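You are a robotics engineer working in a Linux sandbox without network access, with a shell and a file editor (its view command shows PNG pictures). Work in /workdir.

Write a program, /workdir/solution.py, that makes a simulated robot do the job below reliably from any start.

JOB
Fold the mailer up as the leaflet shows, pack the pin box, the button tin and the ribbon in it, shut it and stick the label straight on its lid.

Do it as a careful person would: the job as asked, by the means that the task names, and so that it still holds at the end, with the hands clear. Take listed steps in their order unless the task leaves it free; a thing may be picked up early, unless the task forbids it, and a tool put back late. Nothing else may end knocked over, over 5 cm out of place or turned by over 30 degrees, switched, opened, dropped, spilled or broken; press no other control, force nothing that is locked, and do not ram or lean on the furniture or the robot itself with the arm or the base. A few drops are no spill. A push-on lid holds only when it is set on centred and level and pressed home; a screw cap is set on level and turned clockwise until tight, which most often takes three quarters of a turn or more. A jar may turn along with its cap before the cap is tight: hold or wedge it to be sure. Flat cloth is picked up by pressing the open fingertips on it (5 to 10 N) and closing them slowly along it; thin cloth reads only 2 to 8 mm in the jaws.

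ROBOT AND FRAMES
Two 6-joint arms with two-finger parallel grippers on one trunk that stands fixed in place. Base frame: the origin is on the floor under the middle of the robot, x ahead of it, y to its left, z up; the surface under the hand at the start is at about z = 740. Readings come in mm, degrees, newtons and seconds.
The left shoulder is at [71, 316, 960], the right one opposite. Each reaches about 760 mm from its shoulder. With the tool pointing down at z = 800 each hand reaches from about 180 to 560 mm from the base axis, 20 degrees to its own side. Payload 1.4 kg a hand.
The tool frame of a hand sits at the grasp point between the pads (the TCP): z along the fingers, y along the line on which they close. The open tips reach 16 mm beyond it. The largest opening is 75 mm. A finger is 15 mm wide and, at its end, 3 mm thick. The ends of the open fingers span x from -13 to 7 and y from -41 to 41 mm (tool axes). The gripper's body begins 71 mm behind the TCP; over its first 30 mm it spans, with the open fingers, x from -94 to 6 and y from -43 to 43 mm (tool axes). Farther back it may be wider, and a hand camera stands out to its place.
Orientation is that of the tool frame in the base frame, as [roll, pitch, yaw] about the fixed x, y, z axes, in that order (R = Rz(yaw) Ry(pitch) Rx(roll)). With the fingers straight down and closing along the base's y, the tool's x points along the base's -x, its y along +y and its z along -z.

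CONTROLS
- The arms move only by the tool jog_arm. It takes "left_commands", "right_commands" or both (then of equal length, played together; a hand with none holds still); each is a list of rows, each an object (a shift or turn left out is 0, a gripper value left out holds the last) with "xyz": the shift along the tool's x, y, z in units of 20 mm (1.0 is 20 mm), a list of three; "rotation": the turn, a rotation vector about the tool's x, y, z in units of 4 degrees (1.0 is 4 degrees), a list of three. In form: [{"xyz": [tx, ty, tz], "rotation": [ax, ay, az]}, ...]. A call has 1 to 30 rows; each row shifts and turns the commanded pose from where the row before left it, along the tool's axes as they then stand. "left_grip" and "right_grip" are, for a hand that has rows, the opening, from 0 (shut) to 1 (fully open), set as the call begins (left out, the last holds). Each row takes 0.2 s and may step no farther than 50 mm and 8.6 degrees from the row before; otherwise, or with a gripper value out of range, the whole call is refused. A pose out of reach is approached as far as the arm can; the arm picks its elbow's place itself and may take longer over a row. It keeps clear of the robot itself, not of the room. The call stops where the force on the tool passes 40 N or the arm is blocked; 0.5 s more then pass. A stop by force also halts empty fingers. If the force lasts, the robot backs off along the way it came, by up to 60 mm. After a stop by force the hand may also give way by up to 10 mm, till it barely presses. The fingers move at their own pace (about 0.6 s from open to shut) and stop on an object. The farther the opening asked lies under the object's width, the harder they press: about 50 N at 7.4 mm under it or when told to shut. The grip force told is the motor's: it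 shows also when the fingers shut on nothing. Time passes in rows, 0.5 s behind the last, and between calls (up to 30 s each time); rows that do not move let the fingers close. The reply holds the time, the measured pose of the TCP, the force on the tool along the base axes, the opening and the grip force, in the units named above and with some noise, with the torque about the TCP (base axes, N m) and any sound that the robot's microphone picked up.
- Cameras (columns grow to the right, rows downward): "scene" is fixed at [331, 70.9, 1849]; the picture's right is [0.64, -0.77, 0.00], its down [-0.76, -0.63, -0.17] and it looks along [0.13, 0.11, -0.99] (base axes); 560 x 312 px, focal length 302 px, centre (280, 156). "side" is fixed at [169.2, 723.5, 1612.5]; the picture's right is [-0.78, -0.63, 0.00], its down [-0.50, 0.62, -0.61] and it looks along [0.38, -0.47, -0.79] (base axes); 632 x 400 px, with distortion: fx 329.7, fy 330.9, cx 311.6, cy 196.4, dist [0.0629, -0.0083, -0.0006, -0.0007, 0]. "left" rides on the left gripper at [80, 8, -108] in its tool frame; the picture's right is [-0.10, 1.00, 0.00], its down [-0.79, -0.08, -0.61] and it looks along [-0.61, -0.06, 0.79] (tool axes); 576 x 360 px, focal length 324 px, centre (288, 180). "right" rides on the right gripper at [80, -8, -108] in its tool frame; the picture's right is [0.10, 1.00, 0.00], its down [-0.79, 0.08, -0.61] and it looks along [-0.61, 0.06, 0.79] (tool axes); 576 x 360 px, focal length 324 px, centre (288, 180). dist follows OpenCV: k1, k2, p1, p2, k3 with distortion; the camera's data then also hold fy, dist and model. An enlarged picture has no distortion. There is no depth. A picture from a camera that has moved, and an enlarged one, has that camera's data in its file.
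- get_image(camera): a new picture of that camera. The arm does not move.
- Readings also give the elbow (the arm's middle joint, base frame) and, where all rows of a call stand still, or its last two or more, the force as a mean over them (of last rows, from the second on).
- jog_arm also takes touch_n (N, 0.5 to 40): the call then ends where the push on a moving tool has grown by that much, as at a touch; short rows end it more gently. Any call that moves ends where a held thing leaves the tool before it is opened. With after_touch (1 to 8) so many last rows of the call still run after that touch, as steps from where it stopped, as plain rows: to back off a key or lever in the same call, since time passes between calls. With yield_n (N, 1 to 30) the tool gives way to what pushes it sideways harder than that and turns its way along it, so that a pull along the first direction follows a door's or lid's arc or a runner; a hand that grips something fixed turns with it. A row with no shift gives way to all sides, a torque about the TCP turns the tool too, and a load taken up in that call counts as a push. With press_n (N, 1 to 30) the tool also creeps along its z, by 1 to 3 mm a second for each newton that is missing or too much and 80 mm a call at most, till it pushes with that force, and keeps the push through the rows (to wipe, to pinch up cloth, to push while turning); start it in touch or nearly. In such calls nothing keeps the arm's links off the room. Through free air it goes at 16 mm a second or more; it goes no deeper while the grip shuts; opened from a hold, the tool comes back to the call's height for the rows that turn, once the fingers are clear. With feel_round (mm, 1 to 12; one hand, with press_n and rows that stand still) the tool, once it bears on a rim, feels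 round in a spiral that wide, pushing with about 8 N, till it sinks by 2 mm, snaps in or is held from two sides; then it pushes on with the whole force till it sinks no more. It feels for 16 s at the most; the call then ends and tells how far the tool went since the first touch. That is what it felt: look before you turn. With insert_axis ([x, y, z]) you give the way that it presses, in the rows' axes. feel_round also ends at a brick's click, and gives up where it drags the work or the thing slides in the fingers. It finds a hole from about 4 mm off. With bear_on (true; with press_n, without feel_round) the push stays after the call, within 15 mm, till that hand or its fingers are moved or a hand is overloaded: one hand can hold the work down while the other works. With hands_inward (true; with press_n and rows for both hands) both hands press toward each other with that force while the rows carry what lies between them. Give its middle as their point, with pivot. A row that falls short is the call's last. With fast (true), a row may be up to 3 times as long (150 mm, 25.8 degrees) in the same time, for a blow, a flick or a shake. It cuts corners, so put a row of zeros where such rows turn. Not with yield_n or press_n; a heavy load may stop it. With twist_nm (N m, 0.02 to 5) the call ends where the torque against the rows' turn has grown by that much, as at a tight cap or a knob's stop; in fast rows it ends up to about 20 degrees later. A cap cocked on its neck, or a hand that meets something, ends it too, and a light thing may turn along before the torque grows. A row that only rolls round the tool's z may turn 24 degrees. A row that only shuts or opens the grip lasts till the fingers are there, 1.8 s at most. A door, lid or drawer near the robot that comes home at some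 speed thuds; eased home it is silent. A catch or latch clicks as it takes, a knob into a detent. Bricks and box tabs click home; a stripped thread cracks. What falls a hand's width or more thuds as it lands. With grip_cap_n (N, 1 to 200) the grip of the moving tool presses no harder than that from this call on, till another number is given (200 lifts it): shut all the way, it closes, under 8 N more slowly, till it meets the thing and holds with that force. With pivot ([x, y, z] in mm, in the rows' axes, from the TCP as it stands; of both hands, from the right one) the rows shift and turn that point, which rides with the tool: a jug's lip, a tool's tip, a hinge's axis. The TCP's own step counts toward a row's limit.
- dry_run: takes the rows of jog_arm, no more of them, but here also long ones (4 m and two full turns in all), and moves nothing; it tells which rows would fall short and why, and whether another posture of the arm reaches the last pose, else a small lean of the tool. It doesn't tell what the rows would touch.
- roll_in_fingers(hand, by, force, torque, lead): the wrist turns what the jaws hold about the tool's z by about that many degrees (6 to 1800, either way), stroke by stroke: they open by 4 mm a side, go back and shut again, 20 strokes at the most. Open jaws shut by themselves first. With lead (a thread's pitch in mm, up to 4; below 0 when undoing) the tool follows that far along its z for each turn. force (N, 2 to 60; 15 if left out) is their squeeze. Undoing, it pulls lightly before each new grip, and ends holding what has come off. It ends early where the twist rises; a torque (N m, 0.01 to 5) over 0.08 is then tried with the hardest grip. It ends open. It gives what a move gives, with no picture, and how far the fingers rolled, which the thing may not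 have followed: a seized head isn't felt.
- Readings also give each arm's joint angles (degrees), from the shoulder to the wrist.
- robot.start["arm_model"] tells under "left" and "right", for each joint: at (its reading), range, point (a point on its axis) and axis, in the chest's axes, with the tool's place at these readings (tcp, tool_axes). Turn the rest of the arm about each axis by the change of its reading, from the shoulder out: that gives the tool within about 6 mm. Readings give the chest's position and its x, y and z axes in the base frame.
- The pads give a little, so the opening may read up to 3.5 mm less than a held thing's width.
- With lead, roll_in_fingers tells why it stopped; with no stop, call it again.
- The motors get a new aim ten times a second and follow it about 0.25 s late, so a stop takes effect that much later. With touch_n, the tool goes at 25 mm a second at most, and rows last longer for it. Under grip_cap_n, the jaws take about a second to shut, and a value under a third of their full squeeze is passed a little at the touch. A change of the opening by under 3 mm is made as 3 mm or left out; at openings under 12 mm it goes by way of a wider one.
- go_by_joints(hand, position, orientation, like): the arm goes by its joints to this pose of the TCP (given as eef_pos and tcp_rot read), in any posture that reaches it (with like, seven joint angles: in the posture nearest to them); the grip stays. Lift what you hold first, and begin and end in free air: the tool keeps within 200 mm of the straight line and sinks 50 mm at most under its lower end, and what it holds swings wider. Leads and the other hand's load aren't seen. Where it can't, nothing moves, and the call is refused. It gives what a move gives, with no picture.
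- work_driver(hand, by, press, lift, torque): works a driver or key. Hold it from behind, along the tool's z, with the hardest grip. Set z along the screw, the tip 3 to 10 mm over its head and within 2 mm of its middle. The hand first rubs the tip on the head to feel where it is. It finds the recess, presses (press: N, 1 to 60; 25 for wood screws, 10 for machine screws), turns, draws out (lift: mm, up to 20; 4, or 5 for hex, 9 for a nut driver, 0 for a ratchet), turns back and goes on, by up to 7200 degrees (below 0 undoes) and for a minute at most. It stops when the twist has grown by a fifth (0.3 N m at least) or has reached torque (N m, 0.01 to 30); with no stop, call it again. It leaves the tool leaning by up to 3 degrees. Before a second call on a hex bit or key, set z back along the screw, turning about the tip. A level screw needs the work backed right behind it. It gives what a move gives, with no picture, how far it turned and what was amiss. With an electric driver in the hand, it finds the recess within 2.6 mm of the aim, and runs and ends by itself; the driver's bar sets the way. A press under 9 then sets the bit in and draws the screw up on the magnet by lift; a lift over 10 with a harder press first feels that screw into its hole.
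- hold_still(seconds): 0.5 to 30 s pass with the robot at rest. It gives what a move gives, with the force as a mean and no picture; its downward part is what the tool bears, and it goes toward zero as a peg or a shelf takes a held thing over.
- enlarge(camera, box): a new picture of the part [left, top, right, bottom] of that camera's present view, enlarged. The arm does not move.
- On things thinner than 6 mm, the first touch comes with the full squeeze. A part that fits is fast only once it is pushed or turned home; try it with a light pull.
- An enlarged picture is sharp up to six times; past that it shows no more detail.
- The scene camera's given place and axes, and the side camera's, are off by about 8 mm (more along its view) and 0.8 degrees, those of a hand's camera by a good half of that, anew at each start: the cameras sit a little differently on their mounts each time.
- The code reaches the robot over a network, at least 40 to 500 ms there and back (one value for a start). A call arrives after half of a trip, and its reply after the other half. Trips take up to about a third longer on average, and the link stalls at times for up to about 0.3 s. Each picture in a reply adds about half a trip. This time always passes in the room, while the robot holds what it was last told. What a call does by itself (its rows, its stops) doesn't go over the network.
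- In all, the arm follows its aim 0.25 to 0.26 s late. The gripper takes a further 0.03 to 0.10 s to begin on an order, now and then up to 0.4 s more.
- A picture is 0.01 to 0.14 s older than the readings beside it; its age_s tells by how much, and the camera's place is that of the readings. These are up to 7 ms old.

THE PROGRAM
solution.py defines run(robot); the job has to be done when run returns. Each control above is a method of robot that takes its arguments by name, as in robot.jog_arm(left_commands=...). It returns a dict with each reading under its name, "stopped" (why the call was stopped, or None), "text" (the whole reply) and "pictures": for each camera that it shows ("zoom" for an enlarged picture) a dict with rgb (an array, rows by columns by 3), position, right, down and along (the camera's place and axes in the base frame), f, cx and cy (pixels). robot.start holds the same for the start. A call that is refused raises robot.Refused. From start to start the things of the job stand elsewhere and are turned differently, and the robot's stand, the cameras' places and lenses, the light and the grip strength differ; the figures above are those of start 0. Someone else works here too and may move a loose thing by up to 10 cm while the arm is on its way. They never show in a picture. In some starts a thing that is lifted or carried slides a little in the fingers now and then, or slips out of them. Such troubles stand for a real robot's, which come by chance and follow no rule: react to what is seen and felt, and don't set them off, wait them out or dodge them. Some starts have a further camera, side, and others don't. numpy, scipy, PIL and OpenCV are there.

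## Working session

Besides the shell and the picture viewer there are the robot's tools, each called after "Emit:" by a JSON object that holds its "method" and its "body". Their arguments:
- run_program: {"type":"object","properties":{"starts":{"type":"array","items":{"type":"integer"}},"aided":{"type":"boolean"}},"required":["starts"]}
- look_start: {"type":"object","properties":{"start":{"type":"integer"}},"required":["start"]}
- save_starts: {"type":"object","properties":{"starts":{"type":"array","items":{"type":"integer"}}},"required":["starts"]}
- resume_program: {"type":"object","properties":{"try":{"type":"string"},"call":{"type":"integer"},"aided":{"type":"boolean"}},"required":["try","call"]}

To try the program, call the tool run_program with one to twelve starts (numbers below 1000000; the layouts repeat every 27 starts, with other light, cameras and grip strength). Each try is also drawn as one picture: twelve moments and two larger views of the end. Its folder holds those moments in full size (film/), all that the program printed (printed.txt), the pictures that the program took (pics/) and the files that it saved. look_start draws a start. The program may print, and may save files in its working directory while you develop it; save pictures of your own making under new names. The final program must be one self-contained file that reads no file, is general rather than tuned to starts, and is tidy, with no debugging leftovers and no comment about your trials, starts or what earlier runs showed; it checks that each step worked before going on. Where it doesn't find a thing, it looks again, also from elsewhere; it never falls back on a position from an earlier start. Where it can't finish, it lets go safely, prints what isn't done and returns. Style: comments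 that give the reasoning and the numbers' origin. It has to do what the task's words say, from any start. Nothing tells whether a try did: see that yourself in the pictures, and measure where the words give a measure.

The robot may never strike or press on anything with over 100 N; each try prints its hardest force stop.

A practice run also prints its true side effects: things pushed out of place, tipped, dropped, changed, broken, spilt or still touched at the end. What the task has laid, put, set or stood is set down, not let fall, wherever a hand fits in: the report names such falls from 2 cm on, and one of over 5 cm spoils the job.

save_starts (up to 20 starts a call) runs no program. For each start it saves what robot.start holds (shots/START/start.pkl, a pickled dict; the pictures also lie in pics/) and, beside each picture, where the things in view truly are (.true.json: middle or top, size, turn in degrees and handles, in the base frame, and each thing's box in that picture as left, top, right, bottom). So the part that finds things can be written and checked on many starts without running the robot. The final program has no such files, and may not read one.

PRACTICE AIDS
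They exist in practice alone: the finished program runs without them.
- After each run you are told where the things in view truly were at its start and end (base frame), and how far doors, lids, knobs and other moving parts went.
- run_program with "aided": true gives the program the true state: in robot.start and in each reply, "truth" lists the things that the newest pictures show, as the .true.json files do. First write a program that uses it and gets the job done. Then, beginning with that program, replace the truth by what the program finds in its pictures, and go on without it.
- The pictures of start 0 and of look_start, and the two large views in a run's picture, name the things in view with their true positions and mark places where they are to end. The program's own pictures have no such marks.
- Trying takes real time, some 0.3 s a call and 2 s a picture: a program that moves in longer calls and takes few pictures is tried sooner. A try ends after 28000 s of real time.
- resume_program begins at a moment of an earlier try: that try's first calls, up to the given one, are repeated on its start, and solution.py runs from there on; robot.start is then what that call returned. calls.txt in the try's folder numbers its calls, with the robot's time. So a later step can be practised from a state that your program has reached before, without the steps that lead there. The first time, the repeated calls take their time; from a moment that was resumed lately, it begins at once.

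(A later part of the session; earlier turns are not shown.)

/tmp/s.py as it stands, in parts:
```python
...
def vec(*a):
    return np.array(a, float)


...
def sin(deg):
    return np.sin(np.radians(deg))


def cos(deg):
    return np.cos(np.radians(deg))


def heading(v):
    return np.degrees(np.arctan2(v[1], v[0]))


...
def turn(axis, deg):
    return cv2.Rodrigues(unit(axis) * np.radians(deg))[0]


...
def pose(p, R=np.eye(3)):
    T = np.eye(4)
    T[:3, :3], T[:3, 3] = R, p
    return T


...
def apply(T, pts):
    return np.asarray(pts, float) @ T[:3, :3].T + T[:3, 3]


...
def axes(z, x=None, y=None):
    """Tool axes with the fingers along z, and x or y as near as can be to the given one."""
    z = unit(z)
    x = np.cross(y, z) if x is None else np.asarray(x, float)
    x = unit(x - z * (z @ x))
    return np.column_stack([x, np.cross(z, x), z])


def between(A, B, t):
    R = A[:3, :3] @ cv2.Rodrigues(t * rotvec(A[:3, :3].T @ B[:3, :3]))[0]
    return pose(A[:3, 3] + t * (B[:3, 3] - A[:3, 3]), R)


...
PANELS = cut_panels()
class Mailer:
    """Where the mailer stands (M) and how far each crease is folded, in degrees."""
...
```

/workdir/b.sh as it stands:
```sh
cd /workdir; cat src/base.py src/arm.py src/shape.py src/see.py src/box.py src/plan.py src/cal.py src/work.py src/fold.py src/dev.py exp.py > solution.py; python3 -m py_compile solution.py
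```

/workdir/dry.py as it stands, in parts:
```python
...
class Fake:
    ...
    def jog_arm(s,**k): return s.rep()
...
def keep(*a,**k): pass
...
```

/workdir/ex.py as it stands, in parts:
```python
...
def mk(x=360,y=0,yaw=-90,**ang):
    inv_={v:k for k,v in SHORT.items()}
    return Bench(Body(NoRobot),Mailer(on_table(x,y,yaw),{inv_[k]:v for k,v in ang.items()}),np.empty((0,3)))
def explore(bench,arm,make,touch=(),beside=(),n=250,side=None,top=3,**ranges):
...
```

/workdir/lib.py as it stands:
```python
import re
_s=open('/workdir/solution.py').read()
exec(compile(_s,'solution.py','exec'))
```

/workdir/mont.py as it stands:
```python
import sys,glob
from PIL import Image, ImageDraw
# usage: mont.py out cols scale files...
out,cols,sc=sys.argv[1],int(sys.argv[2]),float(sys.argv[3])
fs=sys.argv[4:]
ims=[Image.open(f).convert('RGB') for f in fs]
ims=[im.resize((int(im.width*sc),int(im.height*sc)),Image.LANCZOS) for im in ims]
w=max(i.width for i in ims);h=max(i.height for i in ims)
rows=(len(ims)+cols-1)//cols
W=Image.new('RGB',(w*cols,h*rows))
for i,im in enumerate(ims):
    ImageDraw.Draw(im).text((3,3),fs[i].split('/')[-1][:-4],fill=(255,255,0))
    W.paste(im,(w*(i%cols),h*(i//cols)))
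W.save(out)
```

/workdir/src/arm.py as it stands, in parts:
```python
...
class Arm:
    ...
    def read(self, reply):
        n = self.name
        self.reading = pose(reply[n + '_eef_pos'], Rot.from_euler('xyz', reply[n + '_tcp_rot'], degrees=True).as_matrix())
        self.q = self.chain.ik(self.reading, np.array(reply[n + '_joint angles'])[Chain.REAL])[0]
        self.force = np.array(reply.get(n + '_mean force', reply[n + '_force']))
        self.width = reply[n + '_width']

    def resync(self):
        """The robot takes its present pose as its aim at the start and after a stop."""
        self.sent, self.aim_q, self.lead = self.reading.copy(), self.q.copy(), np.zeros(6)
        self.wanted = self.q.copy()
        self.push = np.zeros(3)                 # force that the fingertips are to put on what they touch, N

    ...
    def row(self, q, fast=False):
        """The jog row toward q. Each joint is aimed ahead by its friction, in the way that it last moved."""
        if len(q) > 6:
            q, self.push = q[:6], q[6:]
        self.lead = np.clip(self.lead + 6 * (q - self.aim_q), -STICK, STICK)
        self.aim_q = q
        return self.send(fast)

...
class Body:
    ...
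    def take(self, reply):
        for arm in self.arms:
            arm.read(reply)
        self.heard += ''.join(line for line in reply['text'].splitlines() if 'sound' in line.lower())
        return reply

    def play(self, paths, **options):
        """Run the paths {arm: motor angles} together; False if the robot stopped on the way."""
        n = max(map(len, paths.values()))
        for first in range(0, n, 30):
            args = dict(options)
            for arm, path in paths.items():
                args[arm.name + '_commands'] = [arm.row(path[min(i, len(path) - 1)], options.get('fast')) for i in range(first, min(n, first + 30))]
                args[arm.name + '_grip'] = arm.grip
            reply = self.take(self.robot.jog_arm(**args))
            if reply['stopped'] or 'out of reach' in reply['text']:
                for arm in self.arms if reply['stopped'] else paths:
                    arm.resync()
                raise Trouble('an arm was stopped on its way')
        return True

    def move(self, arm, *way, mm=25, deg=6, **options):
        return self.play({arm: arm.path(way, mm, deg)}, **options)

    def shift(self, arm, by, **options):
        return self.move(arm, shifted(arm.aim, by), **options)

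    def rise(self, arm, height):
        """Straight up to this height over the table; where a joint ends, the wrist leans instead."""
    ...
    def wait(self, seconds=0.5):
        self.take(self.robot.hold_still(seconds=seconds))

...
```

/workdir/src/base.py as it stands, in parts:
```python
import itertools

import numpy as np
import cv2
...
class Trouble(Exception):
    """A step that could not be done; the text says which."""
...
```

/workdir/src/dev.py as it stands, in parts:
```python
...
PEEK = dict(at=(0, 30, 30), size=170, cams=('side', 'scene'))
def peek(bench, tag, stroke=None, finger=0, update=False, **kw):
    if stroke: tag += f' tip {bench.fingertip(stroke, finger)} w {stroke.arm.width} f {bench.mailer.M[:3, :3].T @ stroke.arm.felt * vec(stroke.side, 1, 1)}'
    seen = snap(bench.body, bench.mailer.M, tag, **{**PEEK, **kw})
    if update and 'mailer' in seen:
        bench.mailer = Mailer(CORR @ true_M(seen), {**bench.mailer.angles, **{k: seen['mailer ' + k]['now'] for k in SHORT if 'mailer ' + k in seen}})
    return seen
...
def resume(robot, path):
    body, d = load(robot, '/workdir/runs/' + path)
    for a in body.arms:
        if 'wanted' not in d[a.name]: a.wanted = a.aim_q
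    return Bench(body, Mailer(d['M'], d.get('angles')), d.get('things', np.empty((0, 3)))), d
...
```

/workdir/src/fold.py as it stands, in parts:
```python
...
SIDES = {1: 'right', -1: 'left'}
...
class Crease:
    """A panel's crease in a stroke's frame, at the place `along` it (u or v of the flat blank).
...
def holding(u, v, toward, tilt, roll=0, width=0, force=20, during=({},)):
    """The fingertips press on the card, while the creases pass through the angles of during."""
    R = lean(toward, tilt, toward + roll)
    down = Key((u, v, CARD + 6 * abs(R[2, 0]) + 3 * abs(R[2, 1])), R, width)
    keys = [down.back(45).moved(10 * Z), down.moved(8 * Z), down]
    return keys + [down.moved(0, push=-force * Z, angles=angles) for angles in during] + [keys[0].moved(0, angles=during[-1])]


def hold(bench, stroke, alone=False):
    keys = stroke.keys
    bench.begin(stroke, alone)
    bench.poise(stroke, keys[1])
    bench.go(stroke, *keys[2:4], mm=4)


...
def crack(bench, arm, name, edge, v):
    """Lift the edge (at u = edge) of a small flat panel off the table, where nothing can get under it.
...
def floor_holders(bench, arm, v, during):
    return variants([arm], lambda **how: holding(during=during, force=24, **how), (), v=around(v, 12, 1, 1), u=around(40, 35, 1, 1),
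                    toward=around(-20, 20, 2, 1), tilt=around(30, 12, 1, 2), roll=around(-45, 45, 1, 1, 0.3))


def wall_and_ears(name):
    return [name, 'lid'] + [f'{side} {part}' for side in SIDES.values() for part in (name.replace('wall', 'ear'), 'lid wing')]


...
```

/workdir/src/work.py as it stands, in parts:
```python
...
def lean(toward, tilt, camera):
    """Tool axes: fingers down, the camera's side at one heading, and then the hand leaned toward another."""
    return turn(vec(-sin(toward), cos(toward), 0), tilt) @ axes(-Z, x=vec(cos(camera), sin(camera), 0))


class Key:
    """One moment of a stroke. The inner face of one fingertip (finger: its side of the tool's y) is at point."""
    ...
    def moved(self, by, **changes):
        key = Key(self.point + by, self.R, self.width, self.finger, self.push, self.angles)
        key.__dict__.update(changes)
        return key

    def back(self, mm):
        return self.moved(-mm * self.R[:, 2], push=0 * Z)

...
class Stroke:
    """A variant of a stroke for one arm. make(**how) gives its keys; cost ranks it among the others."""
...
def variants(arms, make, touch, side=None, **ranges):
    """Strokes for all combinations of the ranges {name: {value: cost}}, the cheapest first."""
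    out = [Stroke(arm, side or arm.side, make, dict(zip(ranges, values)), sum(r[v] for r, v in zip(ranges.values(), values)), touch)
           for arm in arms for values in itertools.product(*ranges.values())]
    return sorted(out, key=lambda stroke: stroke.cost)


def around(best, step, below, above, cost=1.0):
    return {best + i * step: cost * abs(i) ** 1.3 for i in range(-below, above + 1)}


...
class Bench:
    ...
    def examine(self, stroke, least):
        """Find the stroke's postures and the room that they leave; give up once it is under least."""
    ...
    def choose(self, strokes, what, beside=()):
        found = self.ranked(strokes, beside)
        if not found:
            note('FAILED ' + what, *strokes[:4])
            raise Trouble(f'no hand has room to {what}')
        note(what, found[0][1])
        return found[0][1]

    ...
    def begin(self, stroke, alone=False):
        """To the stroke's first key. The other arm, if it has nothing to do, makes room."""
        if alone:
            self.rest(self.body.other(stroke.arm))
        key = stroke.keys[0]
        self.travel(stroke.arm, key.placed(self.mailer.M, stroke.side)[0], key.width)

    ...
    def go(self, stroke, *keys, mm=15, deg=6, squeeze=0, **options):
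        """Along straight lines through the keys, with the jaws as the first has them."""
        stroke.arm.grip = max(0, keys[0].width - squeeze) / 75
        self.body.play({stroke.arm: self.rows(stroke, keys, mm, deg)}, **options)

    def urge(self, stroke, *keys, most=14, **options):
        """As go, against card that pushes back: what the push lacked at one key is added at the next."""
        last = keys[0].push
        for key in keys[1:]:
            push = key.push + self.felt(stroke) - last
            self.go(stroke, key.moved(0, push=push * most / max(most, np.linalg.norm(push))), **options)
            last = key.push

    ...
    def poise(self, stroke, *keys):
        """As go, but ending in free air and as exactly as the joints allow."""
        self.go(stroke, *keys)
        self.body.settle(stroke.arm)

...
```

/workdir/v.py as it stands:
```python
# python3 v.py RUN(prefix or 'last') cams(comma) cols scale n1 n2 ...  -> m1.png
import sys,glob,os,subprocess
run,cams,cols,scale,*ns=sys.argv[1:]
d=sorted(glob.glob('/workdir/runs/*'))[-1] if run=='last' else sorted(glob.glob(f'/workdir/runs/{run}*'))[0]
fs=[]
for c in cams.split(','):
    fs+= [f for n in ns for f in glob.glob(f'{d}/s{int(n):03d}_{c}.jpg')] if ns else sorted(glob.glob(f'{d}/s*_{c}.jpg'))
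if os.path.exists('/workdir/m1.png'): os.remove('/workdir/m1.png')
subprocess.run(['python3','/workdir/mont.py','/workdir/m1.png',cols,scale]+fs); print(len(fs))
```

View /workdir/m1.png

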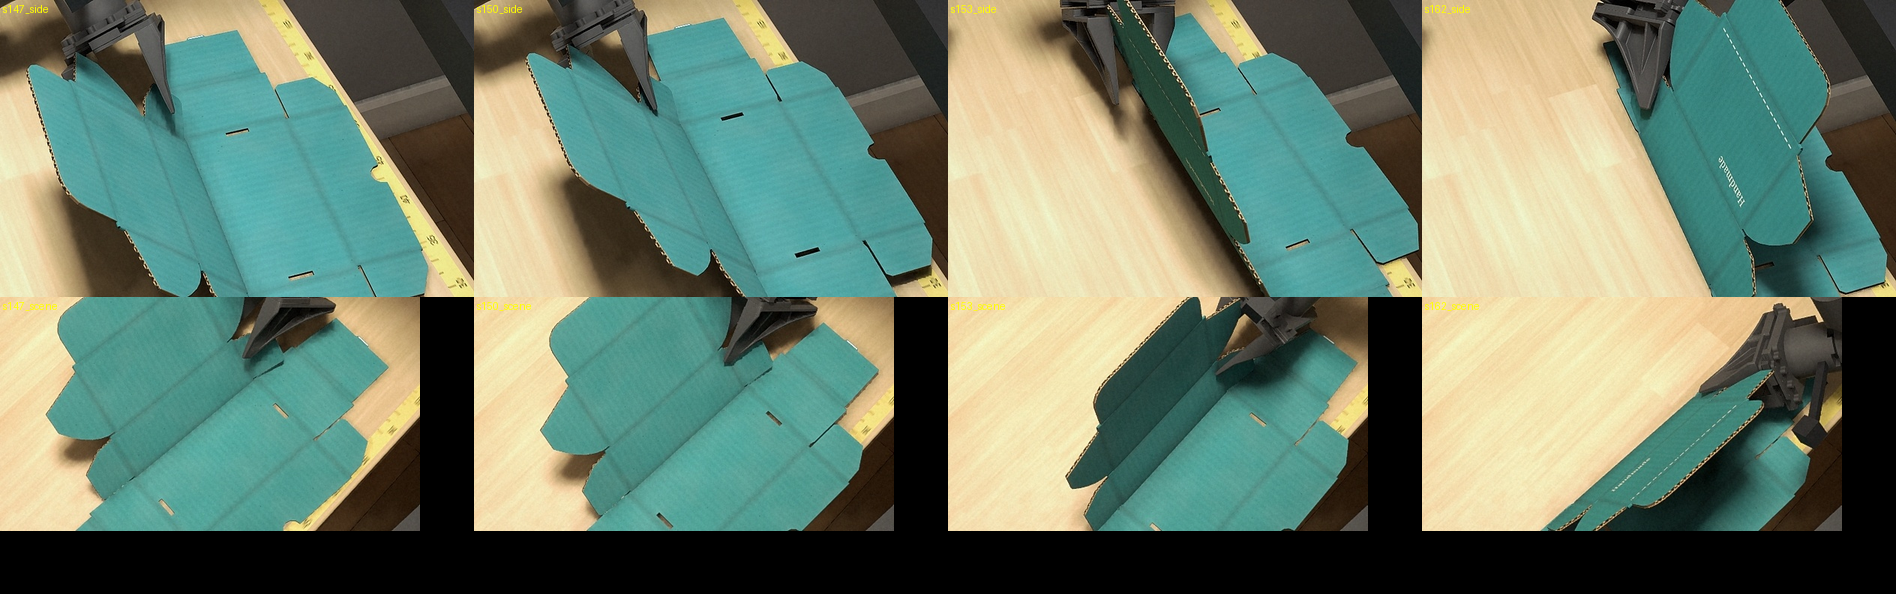

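```bash
cd /workdir
cat >> src/fold.py <<'E'


def raise_side(bench, arm, holder=None):
    """Shut fingers lift the inner wall's edge, slide on to the outer wall and push that upright."""
    side = SIDES[arm.side]
    names = [f'{side} {part}' for part in ('outer wall', 'wall top', 'inner wall')]
    crease = Crease(bench.mailer, names[0], arm.side, 0)

    def make(toward, tilt, roll):
        R = lean(toward, tilt, toward + roll)
        keys = [Key((u, 0, z), R, 0) for u, z in ((255, 45), (235, 5), (198, 5), (188, 30), (155, 40))]
        keys += [crease.key(deg, 48, R) for deg in (70, 85, 100)]
        return keys + [Key((u, 0, z), R, 0, angles={names[0]: 55}) for u, z in ((150, 45), (190, 90))]

    stroke = bench.choose(variants([arm], make, names, toward=around(0, 15, 2, 2), tilt=around(55, 6, 2, 0), roll=around(-90, 30, 0, 2)), 'raise the ' + names[0])
    keys = stroke.keys
    bench.begin(stroke)
    bench.poise(stroke, keys[1])
    bench.go(stroke, *keys[2:5], mm=10); peek(bench, f'{keys[4].point}', stroke)
    bench.go(stroke, *keys[5:8], mm=10); peek(bench, f'{keys[7].point}', stroke)
    bench.urge(stroke, keys[7], keys[7]); peek(bench, f'{keys[7].point}', stroke)
    bench.body.wait(4)
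    bench.go(stroke, *keys[8:])


def roll_side(bench, arm):
    """One fingertip backs the outer wall, the other takes the inner wall over and down, and the jaws shut on both."""
    side = SIDES[arm.side]
    names = [f'{side} {part}' for part in ('outer wall', 'wall top', 'inner wall')]

    def straddle(outer, over, height, pitch, radius=40):
        angles = dict(zip(names, (outer, over / 2, over / 2)))
        frames = Mailer(np.eye(4), angles).frames
        a, b = (apply(frames[name], vec(arm.side * (PANELS[name].at + r), 0, 0)) * vec(arm.side, 1, 1) for name, r in ((names[0], height), (names[2], radius)))
        R = turn(Y, heading((a[0] - b[0], b[2] - a[2]))) @ lean(-90, pitch, -90)
        return Key((a + b) / 2, R, np.linalg.norm(a - b), angles=angles)

    def make(pitch):
        keys = [straddle(*step, pitch) for step in ((85, 50, 48), (90, 90, 48), (90, 115, 46), (90, 135, 37), (90, 155, 26), (90, 180, 21))]
        wide = keys[-1].moved(0, width=40)
        return [keys[0].moved(by * X, angles={}) for by in (110, 70)] + keys + [wide, wide.back(70)]

    stroke = bench.choose(variants([arm], make, names + [side + ' back ear', side + ' front ear'], pitch=around(0, 10, 0, 4)), 'roll the ' + names[2])
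    keys = stroke.keys
    bench.begin(stroke)
    for key in keys[2:-2]:
        bench.go(stroke, key.moved(0, push=vec(-2, 0, -2))); peek(bench, f'{key.point} {key.width:.0f}', stroke)
    bench.go(stroke, *[key.moved(0, push=vec(-2, 0, -2))] * 3, squeeze=10); peek(bench, f'shut', stroke)
    bench.body.wait(3)
    bench.go(stroke, *[keys[-2]] * 3); peek(bench, f'open', stroke)
    bench.go(stroke, keys[-1])
E
cat > exp.py <<'E'
def run(robot):
    bench, d = resume(robot, '041_start2/b.pkl'); L, R = arms = bench.body.arms
    PEEK.update(at=(100, 10, 40), size=90, cams=('side', 'scene'))
    crack(bench, R, 'right inner wall', 220.2, -25)
    peek(bench, 'cracked', update=True)
    holder = bench.choose(floor_holders(bench, L, 0, [{}]), 'hold')
    hold(bench, holder)
    keep(bench, 'c')
    raise_side(bench, R)
    peek(bench, 'raised', update=True)
    keep(bench, 'd')
    roll_side(bench, R)
    peek(bench, 'rolled', update=True)
    keep(bench, 'e')
E
sh b.sh && python3 dry.py
```

```text
  * lift the right inner wall right {'camera': -90, 'deg': 48, 'tilt': 0} {'card': 7, 'reach': 11, 'table': 13}
  * hold left {'v': 0, 'u': 40, 'toward': -20, 'tilt': 30, 'roll': -45} {'aim': 13}
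  * raise the right outer wall right {'toward': 0, 'tilt': 55, 'roll': -90} {}
  * roll the right inner wall right {'pitch': 0} {}
dry ok 1.1 sTIGHT before [155.   0.  40.] tip [155.  -0.  40.] w 0.0 f [0. 0. 0.] {'arm': -6}
```

```bash
cd /workdir && sed -i 's/hold(bench, holder)/hold(bench, holder, True)/' exp.py && sh b.sh && python3 dry.py
```

```text
  * lift the right inner wall right {'camera': -90, 'deg': 48, 'tilt': 0} {'table': 13, 'card': 7, 'reach': 11}
  * hold left {'v': 0, 'u': 40, 'toward': -20, 'tilt': 30, 'roll': -45} {'aim': 13}
  * raise the right outer wall right {'toward': 0, 'tilt': 55, 'roll': -90} {}
  * roll the right inner wall right {'pitch': 0} {}
dry ok 1.1 s
```

Emit:
{"method": "resume_program", "body": {"try": "041_start2", "call": 137, "aided": true}}

```text
start 2: the program crashed; ended at 266 s after 12 calls; force stops 0; side effects: none; picture: runs/043_start2/film.png
truly, at the start (base frame, mm): mailer middle [342.0, -5.0, 741.0], turned -86.0 degrees; pin box middle [394.0, 351.0, 756.0], turned 142.0 degrees; mailer inside top [346.0, -5.0, 743.0], turned -86.0 degrees; button tin middle [448.0, 407.0, 756.0], turned 124.0 degrees; ribbon middle [339.0, 294.0, 756.0], turned 156.0 degrees; label middle [576.0, -270.0, 815.0], turned -113.0 degrees; mailer front wall middle [263.0, -11.0, 741.0], turned to 0.0 degrees (shut 90.0, open 0.0); mailer right front ear middle [273.0, -122.0, 741.0], turned to -0.0 degrees (shut 90.0, open 0.0); mailer right outer wall middle [351.0, -129.0, 741.0], turned to -0.0 degrees (shut 90.0, open 0.0); mailer left front ear middle [256.0, 100.0, 741.0], turned to -0.0 degrees (shut 90.0, open 0.0); mailer back wall middle [422.0, 1.0, 741.0], turned to -0.0 degrees (shut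 90.0, open 0.0); mailer right wall top middle [354.0, -162.0, 741.0], turned to -0.0 degrees (shut 90.0, open 0.0); mailer left outer wall middle [333.0, 119.0, 741.0], turned to -0.0 degrees (shut 90.0, open 0.0); mailer right back ear middle [428.0, -110.0, 741.0], turned to 0.0 degrees (shut 90.0, open 0.0); mailer right inner wall middle [356.0, -195.0, 741.0], turned to -0.0 degrees (shut 90.0, open 0.0); mailer left wall top middle [330.0, 153.0, 741.0], turned to -0.0 degrees (shut 90.0, open 0.0)
truly, at the end (base frame, mm): mailer middle [351.0, 1.0, 742.0], turned -90.0 degrees; pin box middle [394.0, 351.0, 756.0], turned 142.0 degrees; mailer inside top [355.0, 1.0, 743.0], turned -90.0 degrees; button tin middle [448.0, 407.0, 756.0], turned 124.0 degrees; ribbon middle [339.0, 294.0, 756.0], turned 156.0 degrees; label middle [576.0, -270.0, 815.0], turned -113.0 degrees; mailer right inner wall middle [351.0, -188.0, 752.0], turned to 20.6 degrees (shut 90.0, open 0.0); mailer right wall top middle [351.0, -157.0, 742.0], turned to 0.7 degrees (shut 90.0, open 0.0); mailer right outer wall middle [351.0, -123.0, 741.0], turned to -0.0 degrees (shut 90.0, open 0.0); mailer right front ear middle [273.0, -111.0, 742.0], turned to 0.1 degrees (shut 90.0, open 0.0); mailer right back ear middle [415.0, -110.0, 767.0], turned to 15.8 degrees (shut 90.0, open 0.0); mailer right lid wing middle [472.0, -103.0, 822.0], turned to -1.4 degrees (shut 90.0, open 0.0); mailer front wall middle [271.0, 0.0, 742.0], turned to 0.1 degrees (shut 90.0, open 0.0); mailer back wall middle [420.0, 1.0, 765.0], turned to 49.0 degrees (shut 90.0, open 0.0); mailer lid middle [472.0, 1.0, 823.0], turned to -1.3 degrees (shut 90.0, open 0.0); mailer tuck flap middle [522.0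, 1.0, 877.0], turned to -0.0 degrees (shut 90.0, open 0.0)
truly, parts that move: mailer front wall turns from 90 (shut) to 0 (open) degrees: 0 at the start, 0 to 0.1 on the way, 0.1 at the end; mailer right front ear turns from 90 (shut) to 0 (open) degrees: -0 at the start, -0 to 0.1 on the way, 0.1 at the end; mailer right outer wall turns from 90 (shut) to 0 (open) degrees: -0 at the start, -0.1 to -0 on the way, -0 at the end; mailer left front ear turns from 90 (shut) to 0 (open) degrees: -0 at the start, -0 to 1.4 on the way, 1.4 at the end; mailer back wall turns from 90 (shut) to 0 (open) degrees: -0 at the start, -0 to 49.5 on the way, 49 at the end; mailer right wall top turns from 90 (shut) to 0 (open) degrees: -0 at the start, -0 to 0.7 on the way, 0.7 at the end; mailer left outer wall turns from 90 (shut) to 0 (open) degrees: -0 at the start, -0 to 0.6 on the way, 0.6 at the end; mailer right back ear turns from 90 (shut) to 0 (open) degrees: 0 at the start, 0 to 15.8 on the way, 15.8 at the end
  * lift the right inner wall right {'camera': -90, 'deg': 48, 'tilt': 0} {'table': 13, 'reach': 11, 'card': 7}
   (149) stopped in row 8 (right hand): the held thing left the tool; the commanded pose is now the measured one
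Traceback (most recent call last):
  File "solution.py", line 1328, in run
    crack(bench, R, 'right inner wall', 220.2, -25)
    ~~~~~^^^^^^^^^^^^^^^^^^^^^^^^^^^^^^^^^^^^^^^^^^
  File "solution.py", line 1121, in crack
    bench.go(stroke, tipped[0], *tipped, deg=12, mm=40, squeeze=span - length + 5, fast=True)
    ~~~~~~~~^^^^^^^^^^^^^^^^^^^^^^^^^^^^^^^^^^^^^^^^^^^^^^^^^^^^^^^^^^^^^^^^^^^^^^^^^^^^^^^^^
  File "solution.py", line 989, in go
    self.body.play({stroke.arm: self.rows(stroke, keys, mm, deg)}, **options)
    ~~~~~~~~~~~~~~^^^^^^^^^^^^^^^^^^^^^^^^^^^^^^^^^^^^^^^^^^^^^^^^^^^^^^^^^^^
  File "solution.py", line 310, in play
    raise Trouble('an arm was stopped on its way')
<run_path>.Trouble: an arm was stopped on its way
```

```bash
cd /workdir && python3 - <<'E'
s=open('src/arm.py').read()
a=s.index('    def play('); b=s.index('    def move(')
s=s[:a]+'''    def play(self, paths, **options):
        """Run the paths {arm: motor angles} together. Card that springs out of the jaws stops a call; then go on."""
        n, first = max(map(len, paths.values())), 0
        while first < n:
            args, last = dict(options), min(n, first + 30)
            for arm, path in paths.items():
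                args[arm.name + '_commands'] = [arm.row(path[min(i, len(path) - 1)], options.get('fast')) for i in range(first, last)]
                args[arm.name + '_grip'] = arm.grip
            reply = self.take(self.robot.jog_arm(**args))
            slipped = re.search(r'row (\\d+).*held thing', reply['text'])
            if slipped:
                for arm in self.arms:
                    arm.sent = arm.reading
                paths = {arm: paths.get(arm, [arm.aim_q]) for arm in self.arms}
                last, n = first + int(slipped.group(1)) - 1, n + 1
            elif reply['stopped'] or 'out of reach' in reply['text']:
                for arm in self.arms if reply['stopped'] else paths:
                    arm.resync()
                raise Trouble('an arm was stopped on its way')
            first = last

'''+s[b:]
open('src/arm.py','w').write(s)
s=open('src/base.py').read()
s=s.replace('import itertools\n','import itertools\nimport re\n')
open('src/base.py','w').write(s)
E
sh b.sh
```

```text
(no output)
```

Emit:
{"method": "resume_program", "body": {"try": "041_start2", "call": 137, "aided": true}}

```text
start 2: the program ran to its end; ended at 356 s after 81 calls; force stops 0; side effects: mailer is still touched; mailer right inner is still touched; picture: runs/044_start2/film.png
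truly, at the start (base frame, mm): mailer middle [342.0, -5.0, 741.0], turned -86.0 degrees; pin box middle [394.0, 351.0, 756.0], turned 142.0 degrees; mailer inside top [346.0, -5.0, 743.0], turned -86.0 degrees; button tin middle [448.0, 407.0, 756.0], turned 124.0 degrees; ribbon middle [339.0, 294.0, 756.0], turned 156.0 degrees; label middle [576.0, -270.0, 815.0], turned -113.0 degrees; mailer front wall middle [263.0, -11.0, 741.0], turned to 0.0 degrees (shut 90.0, open 0.0); mailer right front ear middle [273.0, -122.0, 741.0], turned to -0.0 degrees (shut 90.0, open 0.0); mailer right outer wall middle [351.0, -129.0, 741.0], turned to -0.0 degrees (shut 90.0, open 0.0); mailer left front ear middle [256.0, 100.0, 741.0], turned to -0.0 degrees (shut 90.0, open 0.0); mailer back wall middle [422.0, 1.0, 741.0], turned to -0.0 degrees (shut 90.0, open 0.0); mailer right wall top middle [354.0, -162.0, 741.0], turned to -0.0 degrees (shut 90.0, open 0.0); mailer left outer wall middle [333.0, 119.0, 741.0], turned to -0.0 degrees (shut 90.0, open 0.0); mailer right back ear middle [428.0, -110.0, 741.0], turned to 0.0 degrees (shut 90.0, open 0.0); mailer right inner wall middle [356.0, -195.0, 741.0], turned to -0.0 degrees (shut 90.0, open 0.0); mailer left wall top middle [330.0, 153.0, 741.0], turned to -0.0 degrees (shut 90.0, open 0.0)
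truly, at the end (base frame, mm): mailer middle [350.0, 1.0, 741.0], turned -90.0 degrees; pin box middle [394.0, 351.0, 756.0], turned 142.0 degrees; mailer inside top [354.0, 1.0, 743.0], turned -90.0 degrees; button tin middle [448.0, 407.0, 756.0], turned 124.0 degrees; ribbon middle [339.0, 294.0, 756.0], turned 156.0 degrees; label middle [576.0, -270.0, 815.0], turned -113.0 degrees; mailer right inner wall middle [351.0, -67.0, 820.0], turned to 82.3 degrees (shut 90.0, open 0.0); mailer right wall top middle [351.0, -94.0, 806.0], turned to -11.9 degrees (shut 90.0, open 0.0); mailer right outer wall middle [351.0, -93.0, 772.0], turned to 89.2 degrees (shut 90.0, open 0.0); mailer left outer wall middle [350.0, 125.0, 742.0], turned to 0.4 degrees (shut 90.0, open 0.0); mailer front wall middle [271.0, 1.0, 742.0], turned to 0.1 degrees (shut 90.0, open 0.0); mailer back wall middle [426.0, 1.0, 756.0], turned to 28.6 degrees (shut 90.0, open 0.0); mailer right back ear middle [415.0, -89.0, 774.0], turned to 88.7 degrees (shut 90.0, open 0.0); mailer left front ear middle [272.0, 112.0, 742.0], turned to 1.3 degrees (shut 90.0, open 0.0); mailer left back ear middle [425.0, 112.0, 755.0], turned to 0.0 degrees (shut 90.0, open 0.0); mailer left wall top middle [350.0, 159.0, 742.0], turned to 0.1 degrees (shut 90.0, open 0.0)
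truly, parts that move: mailer front wall turns from 90 (shut) to 0 (open) degrees: 0 at the start, 0 to 0.1 on the way, 0.1 at the end; mailer right front ear turns from 90 (shut) to 0 (open) degrees: -0 at the start, -0 to 0.1 on the way, 0.1 at the end; mailer right outer wall turns from 90 (shut) to 0 (open) degrees: -0 at the start, -0.1 to 135.3 on the way, 89.2 at the end; mailer left front ear turns from 90 (shut) to 0 (open) degrees: -0 at the start, -0 to 1.4 on the way, 1.3 at the end; mailer back wall turns from 90 (shut) to 0 (open) degrees: -0 at the start, -0 to 49.5 on the way, 28.6 at the end; mailer right wall top turns from 90 (shut) to 0 (open) degrees: -0 at the start, -39.7 to 30.1 on the way, -11.9 at the end; mailer left outer wall turns from 90 (shut) to 0 (open) degrees: -0 at the start, -0 to 0.6 on the way, 0.4 at the end; mailer right back ear turns from 90 (shut) to 0 (open) degrees: 0 at the start, 0 to 149.8 on the way, 88.7 at the end
  * lift the right inner wall right {'camera': -90, 'deg': 48, 'tilt': 0} {'reach': 11, 'card': 7, 'table': 13}
   (149) stopped in row 8 (right hand): the held thing left the tool; the commanded pose is now the measured one
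[151] tipped tip [158.2 -23.9   4.3] w 52.5 f [ -0.2  -0.1 -20.1]: B=49 LID=-1 rbe=16 RI=20 rw=-1 | M -2.1 -0.8 0.3 
[154] cracked: B=49 LID=-1 rbe=16 RI=20 rw=-1 | M -3.1 -0.9 -0.0 
  * hold left {'v': 0, 'u': 40, 'toward': -20, 'tilt': 30, 'roll': -45} {'aim': 12}
SAVED c call 165
  * raise the right outer wall right {'toward': 0, 'tilt': 55, 'roll': -90} {}
[175] [155.   0.  40.] tip [157.    5.4  27.6] w 0.0 f [ 3.  -6.4  1.3]: B=40 lfe=1 rbe=31 RO=26 RT=4 RI=22 | M 0.0 -0.1 0.0 
[178] [87.7  0.  49.3] tip [82.2  4.5 41.1] w 0.0 f [ 5.8 -7.1 -0.7]: B=34 lfe=1 rbe=113 RO=108 RT=1 RI=21 | M 0.1 -0.1 0.0 
[181] [87.7  0.  49.3] tip [ 91.3 -30.2  34.5] w 0.0 f [ 8.8 -6.5  1.3]: B=34 lfe=1 rbe=99 RO=98 RT=1 RI=21 | M 0.1 -0.1 0.0 
[185] raised: B=37 lfe=1 rbe=60 RO=55 RT=1 RI=21 | M 0.1 -0.1 0.0 
SAVED d call 187
  * roll the right inner wall right {'pitch': 0} {}
[191] [84.   0.  73.6] 57 tip [77.1  3.1 64. ] w 57.8 f [ 9.3 -7.3 -1.1]: B=38 lfe=1 rbe=104 RO=101 RT=4 RI=26 | M -0.0 0.0 0.0 
[194] [71.6  0.  59.2] 50 tip [60.3  2.6 55.9] w 50.8 f [ 3.8 -1.8  0.6]: B=38 lfe=1 rbe=130 RO=117 RT=12 RI=40 | M 0.0 0.0 0.0 
[197] [72.7  0.  49.1] 44 tip [49.7  2.7 48.3] w 44.9 f [ 4.2 -0.3  3. ]: B=36 lfe=1 rbe=148 RO=127 RT=15 RI=46 | M 0.0 0.0 0.0 
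[200] [76.1  0.  38.2] 37 tip [49.7  4.7 38.8] w 38.0 f [ 3.9 -0.2  1.6]: B=32 lfe=1 rbe=146 RO=128 RT=30 RI=58 | M 0.0 0.0 0.0 
[203] [81.5  0.  27.9] 27 tip [52.9  5.3 39.7] w 27.4 f [ 2.7  0.1 -3.2]: B=28 lfe=1 rbe=144 RO=130 RT=29 RI=68 | M 0.0 0.0 0.0 
[206] [89.8  0.  22.5] 10 tip [51.4  5.6 45.7] w 14.2 f [ 3.4  0.4 -7.2]: B=23 lfe=1 rbe=142 RO=132 RT=4 RI=94 | M 0.0 0.0 0.0 
[209] shut tip [49.4  6.  47.7] w 5.6 f [ 3.5  0.4 -8.1]: B=20 lfe=1 rbe=143 RO=135 RT=-34 RI=129 | M -0.0 0.4 0.2 
[213] open tip [58.6  8.8 34. ] w 40.3 f [ 5.7 -0.5 -0.7]: B=21 lfe=1 rbe=138 RO=130 RT=-7 RI=112 | M 0.0 0.4 0.2 
[216] rolled: B=29 lfe=1 rbe=89 RO=89 RT=-12 RI=82 | M 0.0 0.4 0.2 
SAVED e call 218
```

```bash
cd /workdir && python3 v.py last side,scene 4 0.75 185 191 194 200
```

```text
8
```

View /workdir/m1.png

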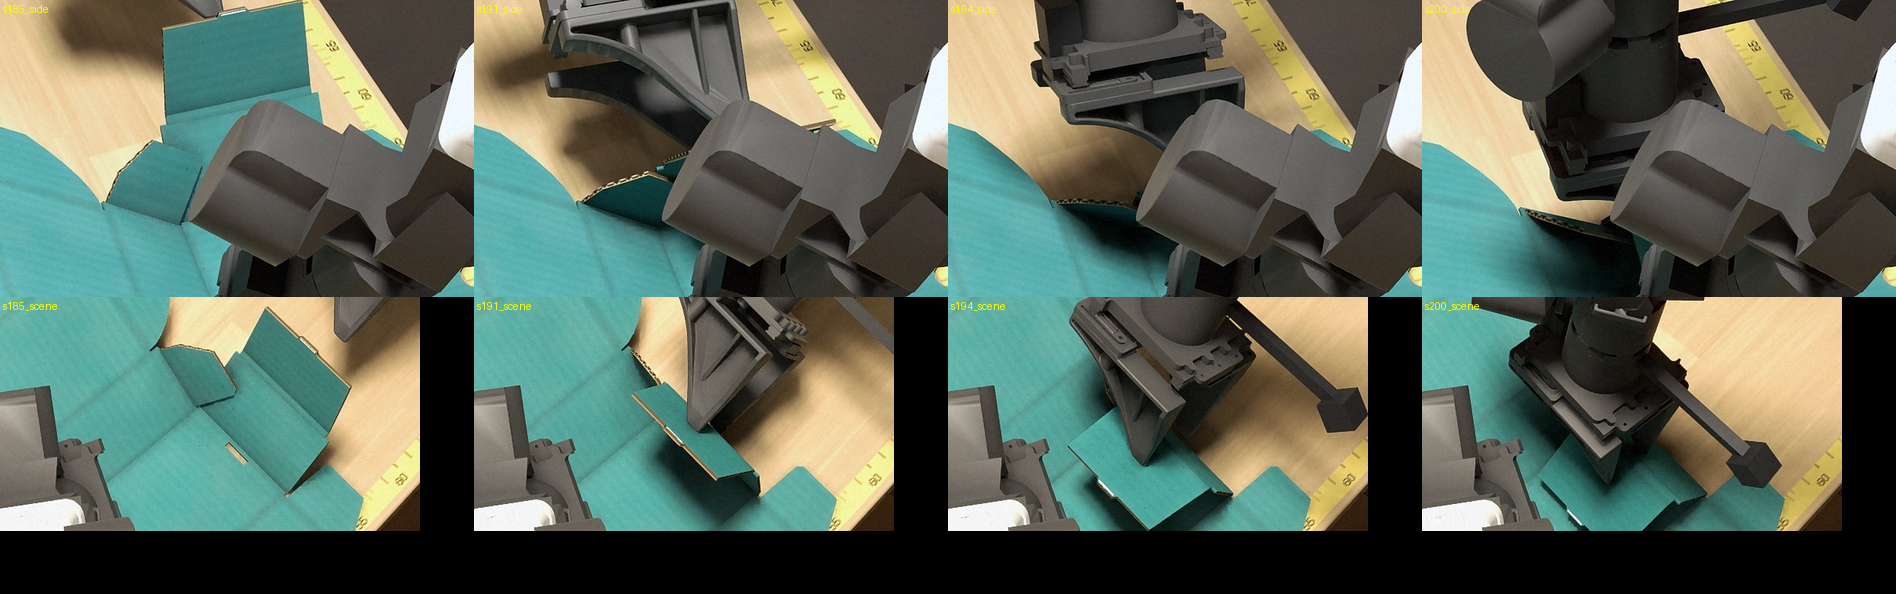

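```bash
cd /workdir
cat > t.py <<'E'
from ex import *
name='back wall'; f=1
for x in (340,380):
  b=mk(x=x,y=-10,B=50); L,R=b.body.arms
  crease=Crease(b.mailer,name,1,78,depth=14)
  def sweeping(deg, toward, tilt, roll, late_tilt, late_turn):
        R = between(pose(0, lean(toward, tilt, toward + roll)), pose(0, lean(toward + f * late_turn, late_tilt, toward + roll)), np.clip((deg - 50) / 60, 0, 1))
        return crease.key(deg, 50, R[:3, :3], lean_on=np.interp(deg, [50, 100, 130, 160], [0, 0.6, 0.6, 0.3]))
  s=explore(b,R,lambda **h:[sweeping(d,**h) for d in (38,60,90,120,140,160)],touch=wall_and_ears(name),top=2,n=120,toward=(-20,35),tilt=(45,66),roll=(-120,-60),late_tilt=(20,60),late_turn=(-20,30))
  for until in (120,135):
   for u in (-30,0,30):
    print(x,until,u,end=' ')
    explore(b,L,lambda **h:holding(u=u,during=[{name:a} for a in (50,until)],force=24,**h),beside=s.shapes,top=1,n=120,v=(-104,-60),toward=(-90,30),tilt=(0,55),roll=(-120,30))
E
python3 t.py
```

```text
6 {'toward': -7, 'tilt': 66, 'roll': -98, 'late_tilt': 53, 'late_turn': 11} {'table': 8, 'touched': 6}
7 {'toward': -18, 'tilt': 62, 'roll': -102, 'late_tilt': 48, 'late_turn': 26} {'table': 9, 'touched': 7}
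340 120 -30 -7 {'v': -90, 'toward': -14, 'tilt': 2, 'roll': 24} {'card': -6, 'aim': -3, 'arm': -7}
340 120 0 -8 {'v': -74, 'toward': -33, 'tilt': 18, 'roll': 30} {'card': -8, 'aim': -7}
340 120 30 -4 {'v': -92, 'toward': 16, 'tilt': 55, 'roll': -2} {'table': -4, 'card': -4}
340 135 -30 -10 {'v': -62, 'toward': 30, 'tilt': 27, 'roll': -80} {'card': -10}
340 135 0 -11 {'v': -85, 'toward': 12, 'tilt': 1, 'roll': -62} {'card': -11, 'aim': -6}
340 135 30 -11 {'v': -82, 'toward': -16, 'tilt': 0, 'roll': -26} {'card': -11}
7 {'toward': -8, 'tilt': 66, 'roll': -99, 'late_tilt': 55, 'late_turn': 8} {'table': 7, 'touched': 8}
6 {'toward': -10, 'tilt': 64, 'roll': -94, 'late_tilt': 57, 'late_turn': 12} {'touched': 6}
380 120 -30 5 {'v': -73, 'toward': -33, 'tilt': 29, 'roll': 30} {'card': 5, 'aim': 8}
380 120 0 5 {'v': -76, 'toward': -36, 'tilt': 27, 'roll': 30} {'card': 5, 'aim': 5}
380 120 30 3 {'v': -95, 'toward': 7, 'tilt': 53, 'roll': 9} {'table': 3, 'card': 3}
380 135 -30 -10 {'v': -61, 'toward': 30, 'tilt': 32, 'roll': -90} {'card': -10}
380 135 0 -10 {'v': -74, 'toward': -65, 'tilt': 0, 'roll': -23} {'card': -10}
380 135 30 -10 {'v': -77, 'toward': 26, 'tilt': 0, 'roll': -97} {'card': -10}
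```

```bash
cd /workdir && cat > t.py <<'E'
from ex import *
def pinch(name,deg,u,r,psi,cam,e=0):
    f=PANELS[name].out[1]
    ear='right '+name.replace('wall','ear')
    m=Mailer(np.eye(4),{name:deg,ear:e}); F=m.frames[ear]
    z=-vec(cos(psi),f*sin(psi),0); x=cam*vec(sin(psi),-f*cos(psi),0)
    return Key(apply(F,(u,f*(49+r),1.5)),F[:3,:3]@axes(z,x),3,angles={name:deg,ear:e},push=-5*Z)
degs=(0,15,30,45,60,90,120,135,150,160)
print(' '*20,' '.join(f'{d:8d}' for d in degs))
for x in (340,390):
  b=mk(x=x); L,R=b.body.arms
  for name in ('back wall','front wall'):
    for cam in (1,-1):
      for psi in (20,35,48,60,80):
        row=[]
        for deg in degs:
            ok=[e for e in range(-60,91,15) if b.examine(Stroke(R,1,lambda:[pinch(name,deg,110,36,psi,cam,e)],{},0,[name,'right '+name.replace('wall','ear')]),2)>=2]
            row.append(f'{min(ok):4d}:{max(ok):<3d}' if ok else '    -   ')
        print(x,name[:5],f'{cam:2d} {psi:2d}     ',' '.join(row))
E
python3 t.py
```

```text
                            0       15       30       45       60       90      120      135      150      160
340 back   1 20        45:75    15:90    15:90    15:90    30:90      -     -15:-15  -15:-15  -15:-15     -   
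340 back   1 35          -      45:75    45:90    45:90    45:90    45:75      -        -        -        -   
340 back   1 48          -        -        -        -        -        -        -        -        -        -   
340 back   1 60          -        -        -        -        -        -        -        -        -        -   
340 back   1 80          -        -        -        -        -        -        -        -        -        -   
340 back  -1 20          -        -        -        -        -        -     -60:-45  -60:-30  -60:-30  -60:-30
340 back  -1 35          -        -        -        -        -        -     -60:-15  -60:-15  -60:-15  -60:-30
340 back  -1 48          -        -        -        -       0:0    -45:0    -60:0    -60:-15  -60:-15  -60:-30
340 back  -1 60          -        -        -        -     -15:0    -60:0    -60:0    -60:0    -60:-30     -   
340 back  -1 80          -        -        -        -        -     -60:-60  -60:-60  -60:-60     -        -   
340 front  1 20          -        -        -        -      15:15      -     -30:-15  -45:-15  -60:-15  -60:-15
340 front  1 35          -        -        -        -      30:30   -15:30   -45:0    -60:0    -60:-15  -60:-15
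340 front  1 48          -        -        -        -        -     -15:30   -60:30   -60:0    -60:-15  -60:-30
340 front  1 60          -        -        -        -        -     -30:45   -60:30   -60:0    -60:-30  -60:-60
340 front  1 80          -        -        -        -        -     -60:60   -60:45   -60:-15     -        -   
340 front -1 20          -        -      60:90    30:90    45:90      -        -        -        -        -   
340 front -1 35          -        -      75:90    45:90    15:90      -        -        -        -        -   
340 front -1 48          -        -        -      60:90     0:90     0:75     0:0       -        -     -15:-15
340 front -1 60          -        -        -        -      15:90     0:90     0:15     0:0    -15:-15     -   
340 front -1 80          -        -        -        -        -      15:90     0:60     0:0       -        -   
390 back   1 20          -      30:90    15:90    15:90    30:90      -     -15:-15  -15:-15  -15:-15  -15:-15
390 back   1 35          -        -      45:90    45:90    45:90    45:90      -        -        -        -   
390 back   1 48          -        -        -        -        -        -        -        -        -        -   
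390 back   1 60          -        -        -        -        -        -        -        -        -        -   
390 back   1 80          -        -        -        -        -        -        -        -        -        -   
390 back  -1 20          -        -        -        -        -        -     -45:-45  -60:-30  -60:-30  -60:-30
390 back  -1 35          -        -        -        -        -        -     -60:-15  -60:-15  -60:-15  -60:-15
390 back  -1 48          -        -        -        -       0:0    -30:0    -60:0    -60:-15  -60:-15  -60:-15
390 back  -1 60          -        -        -        -       0:0    -45:0    -60:0    -60:0    -60:-15  -60:-30
390 back  -1 80          -        -        -        -        -     -60:-60  -60:-60  -60:-60  -60:-60  -60:-60
390 front  1 20          -        -        -      15:15    15:15      -     -60:-15  -60:-15  -60:-15  -60:-15
390 front  1 35          -        -        -      15:30     0:30   -45:15   -60:0    -60:0    -60:-15  -60:-15
390 front  1 48          -        -        -      30:45   -15:45   -45:30   -60:15   -60:0    -60:-30  -60:-45
390 front  1 60          -        -        -      60:60   -30:45   -45:45   -60:15   -60:-15  -60:-60     -   
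390 front  1 80          -        -        -        -     -30:60   -60:60   -60:30      -        -        -   
390 front -1 20          -      45:90    30:90    30:90    45:75      -        -        -        -        -   
390 front -1 35          -        -      45:90    15:90    15:90      -        -        -        -        -   
390 front -1 48          -        -        -      15:90     0:90     0:60     0:0       -        -        -   
390 front -1 60          -        -        -      45:90     0:90     0:75     0:15     0:0       -        -   
390 front -1 80          -        -        -        -      15:90     0:90     0:30      -        -        -   
```

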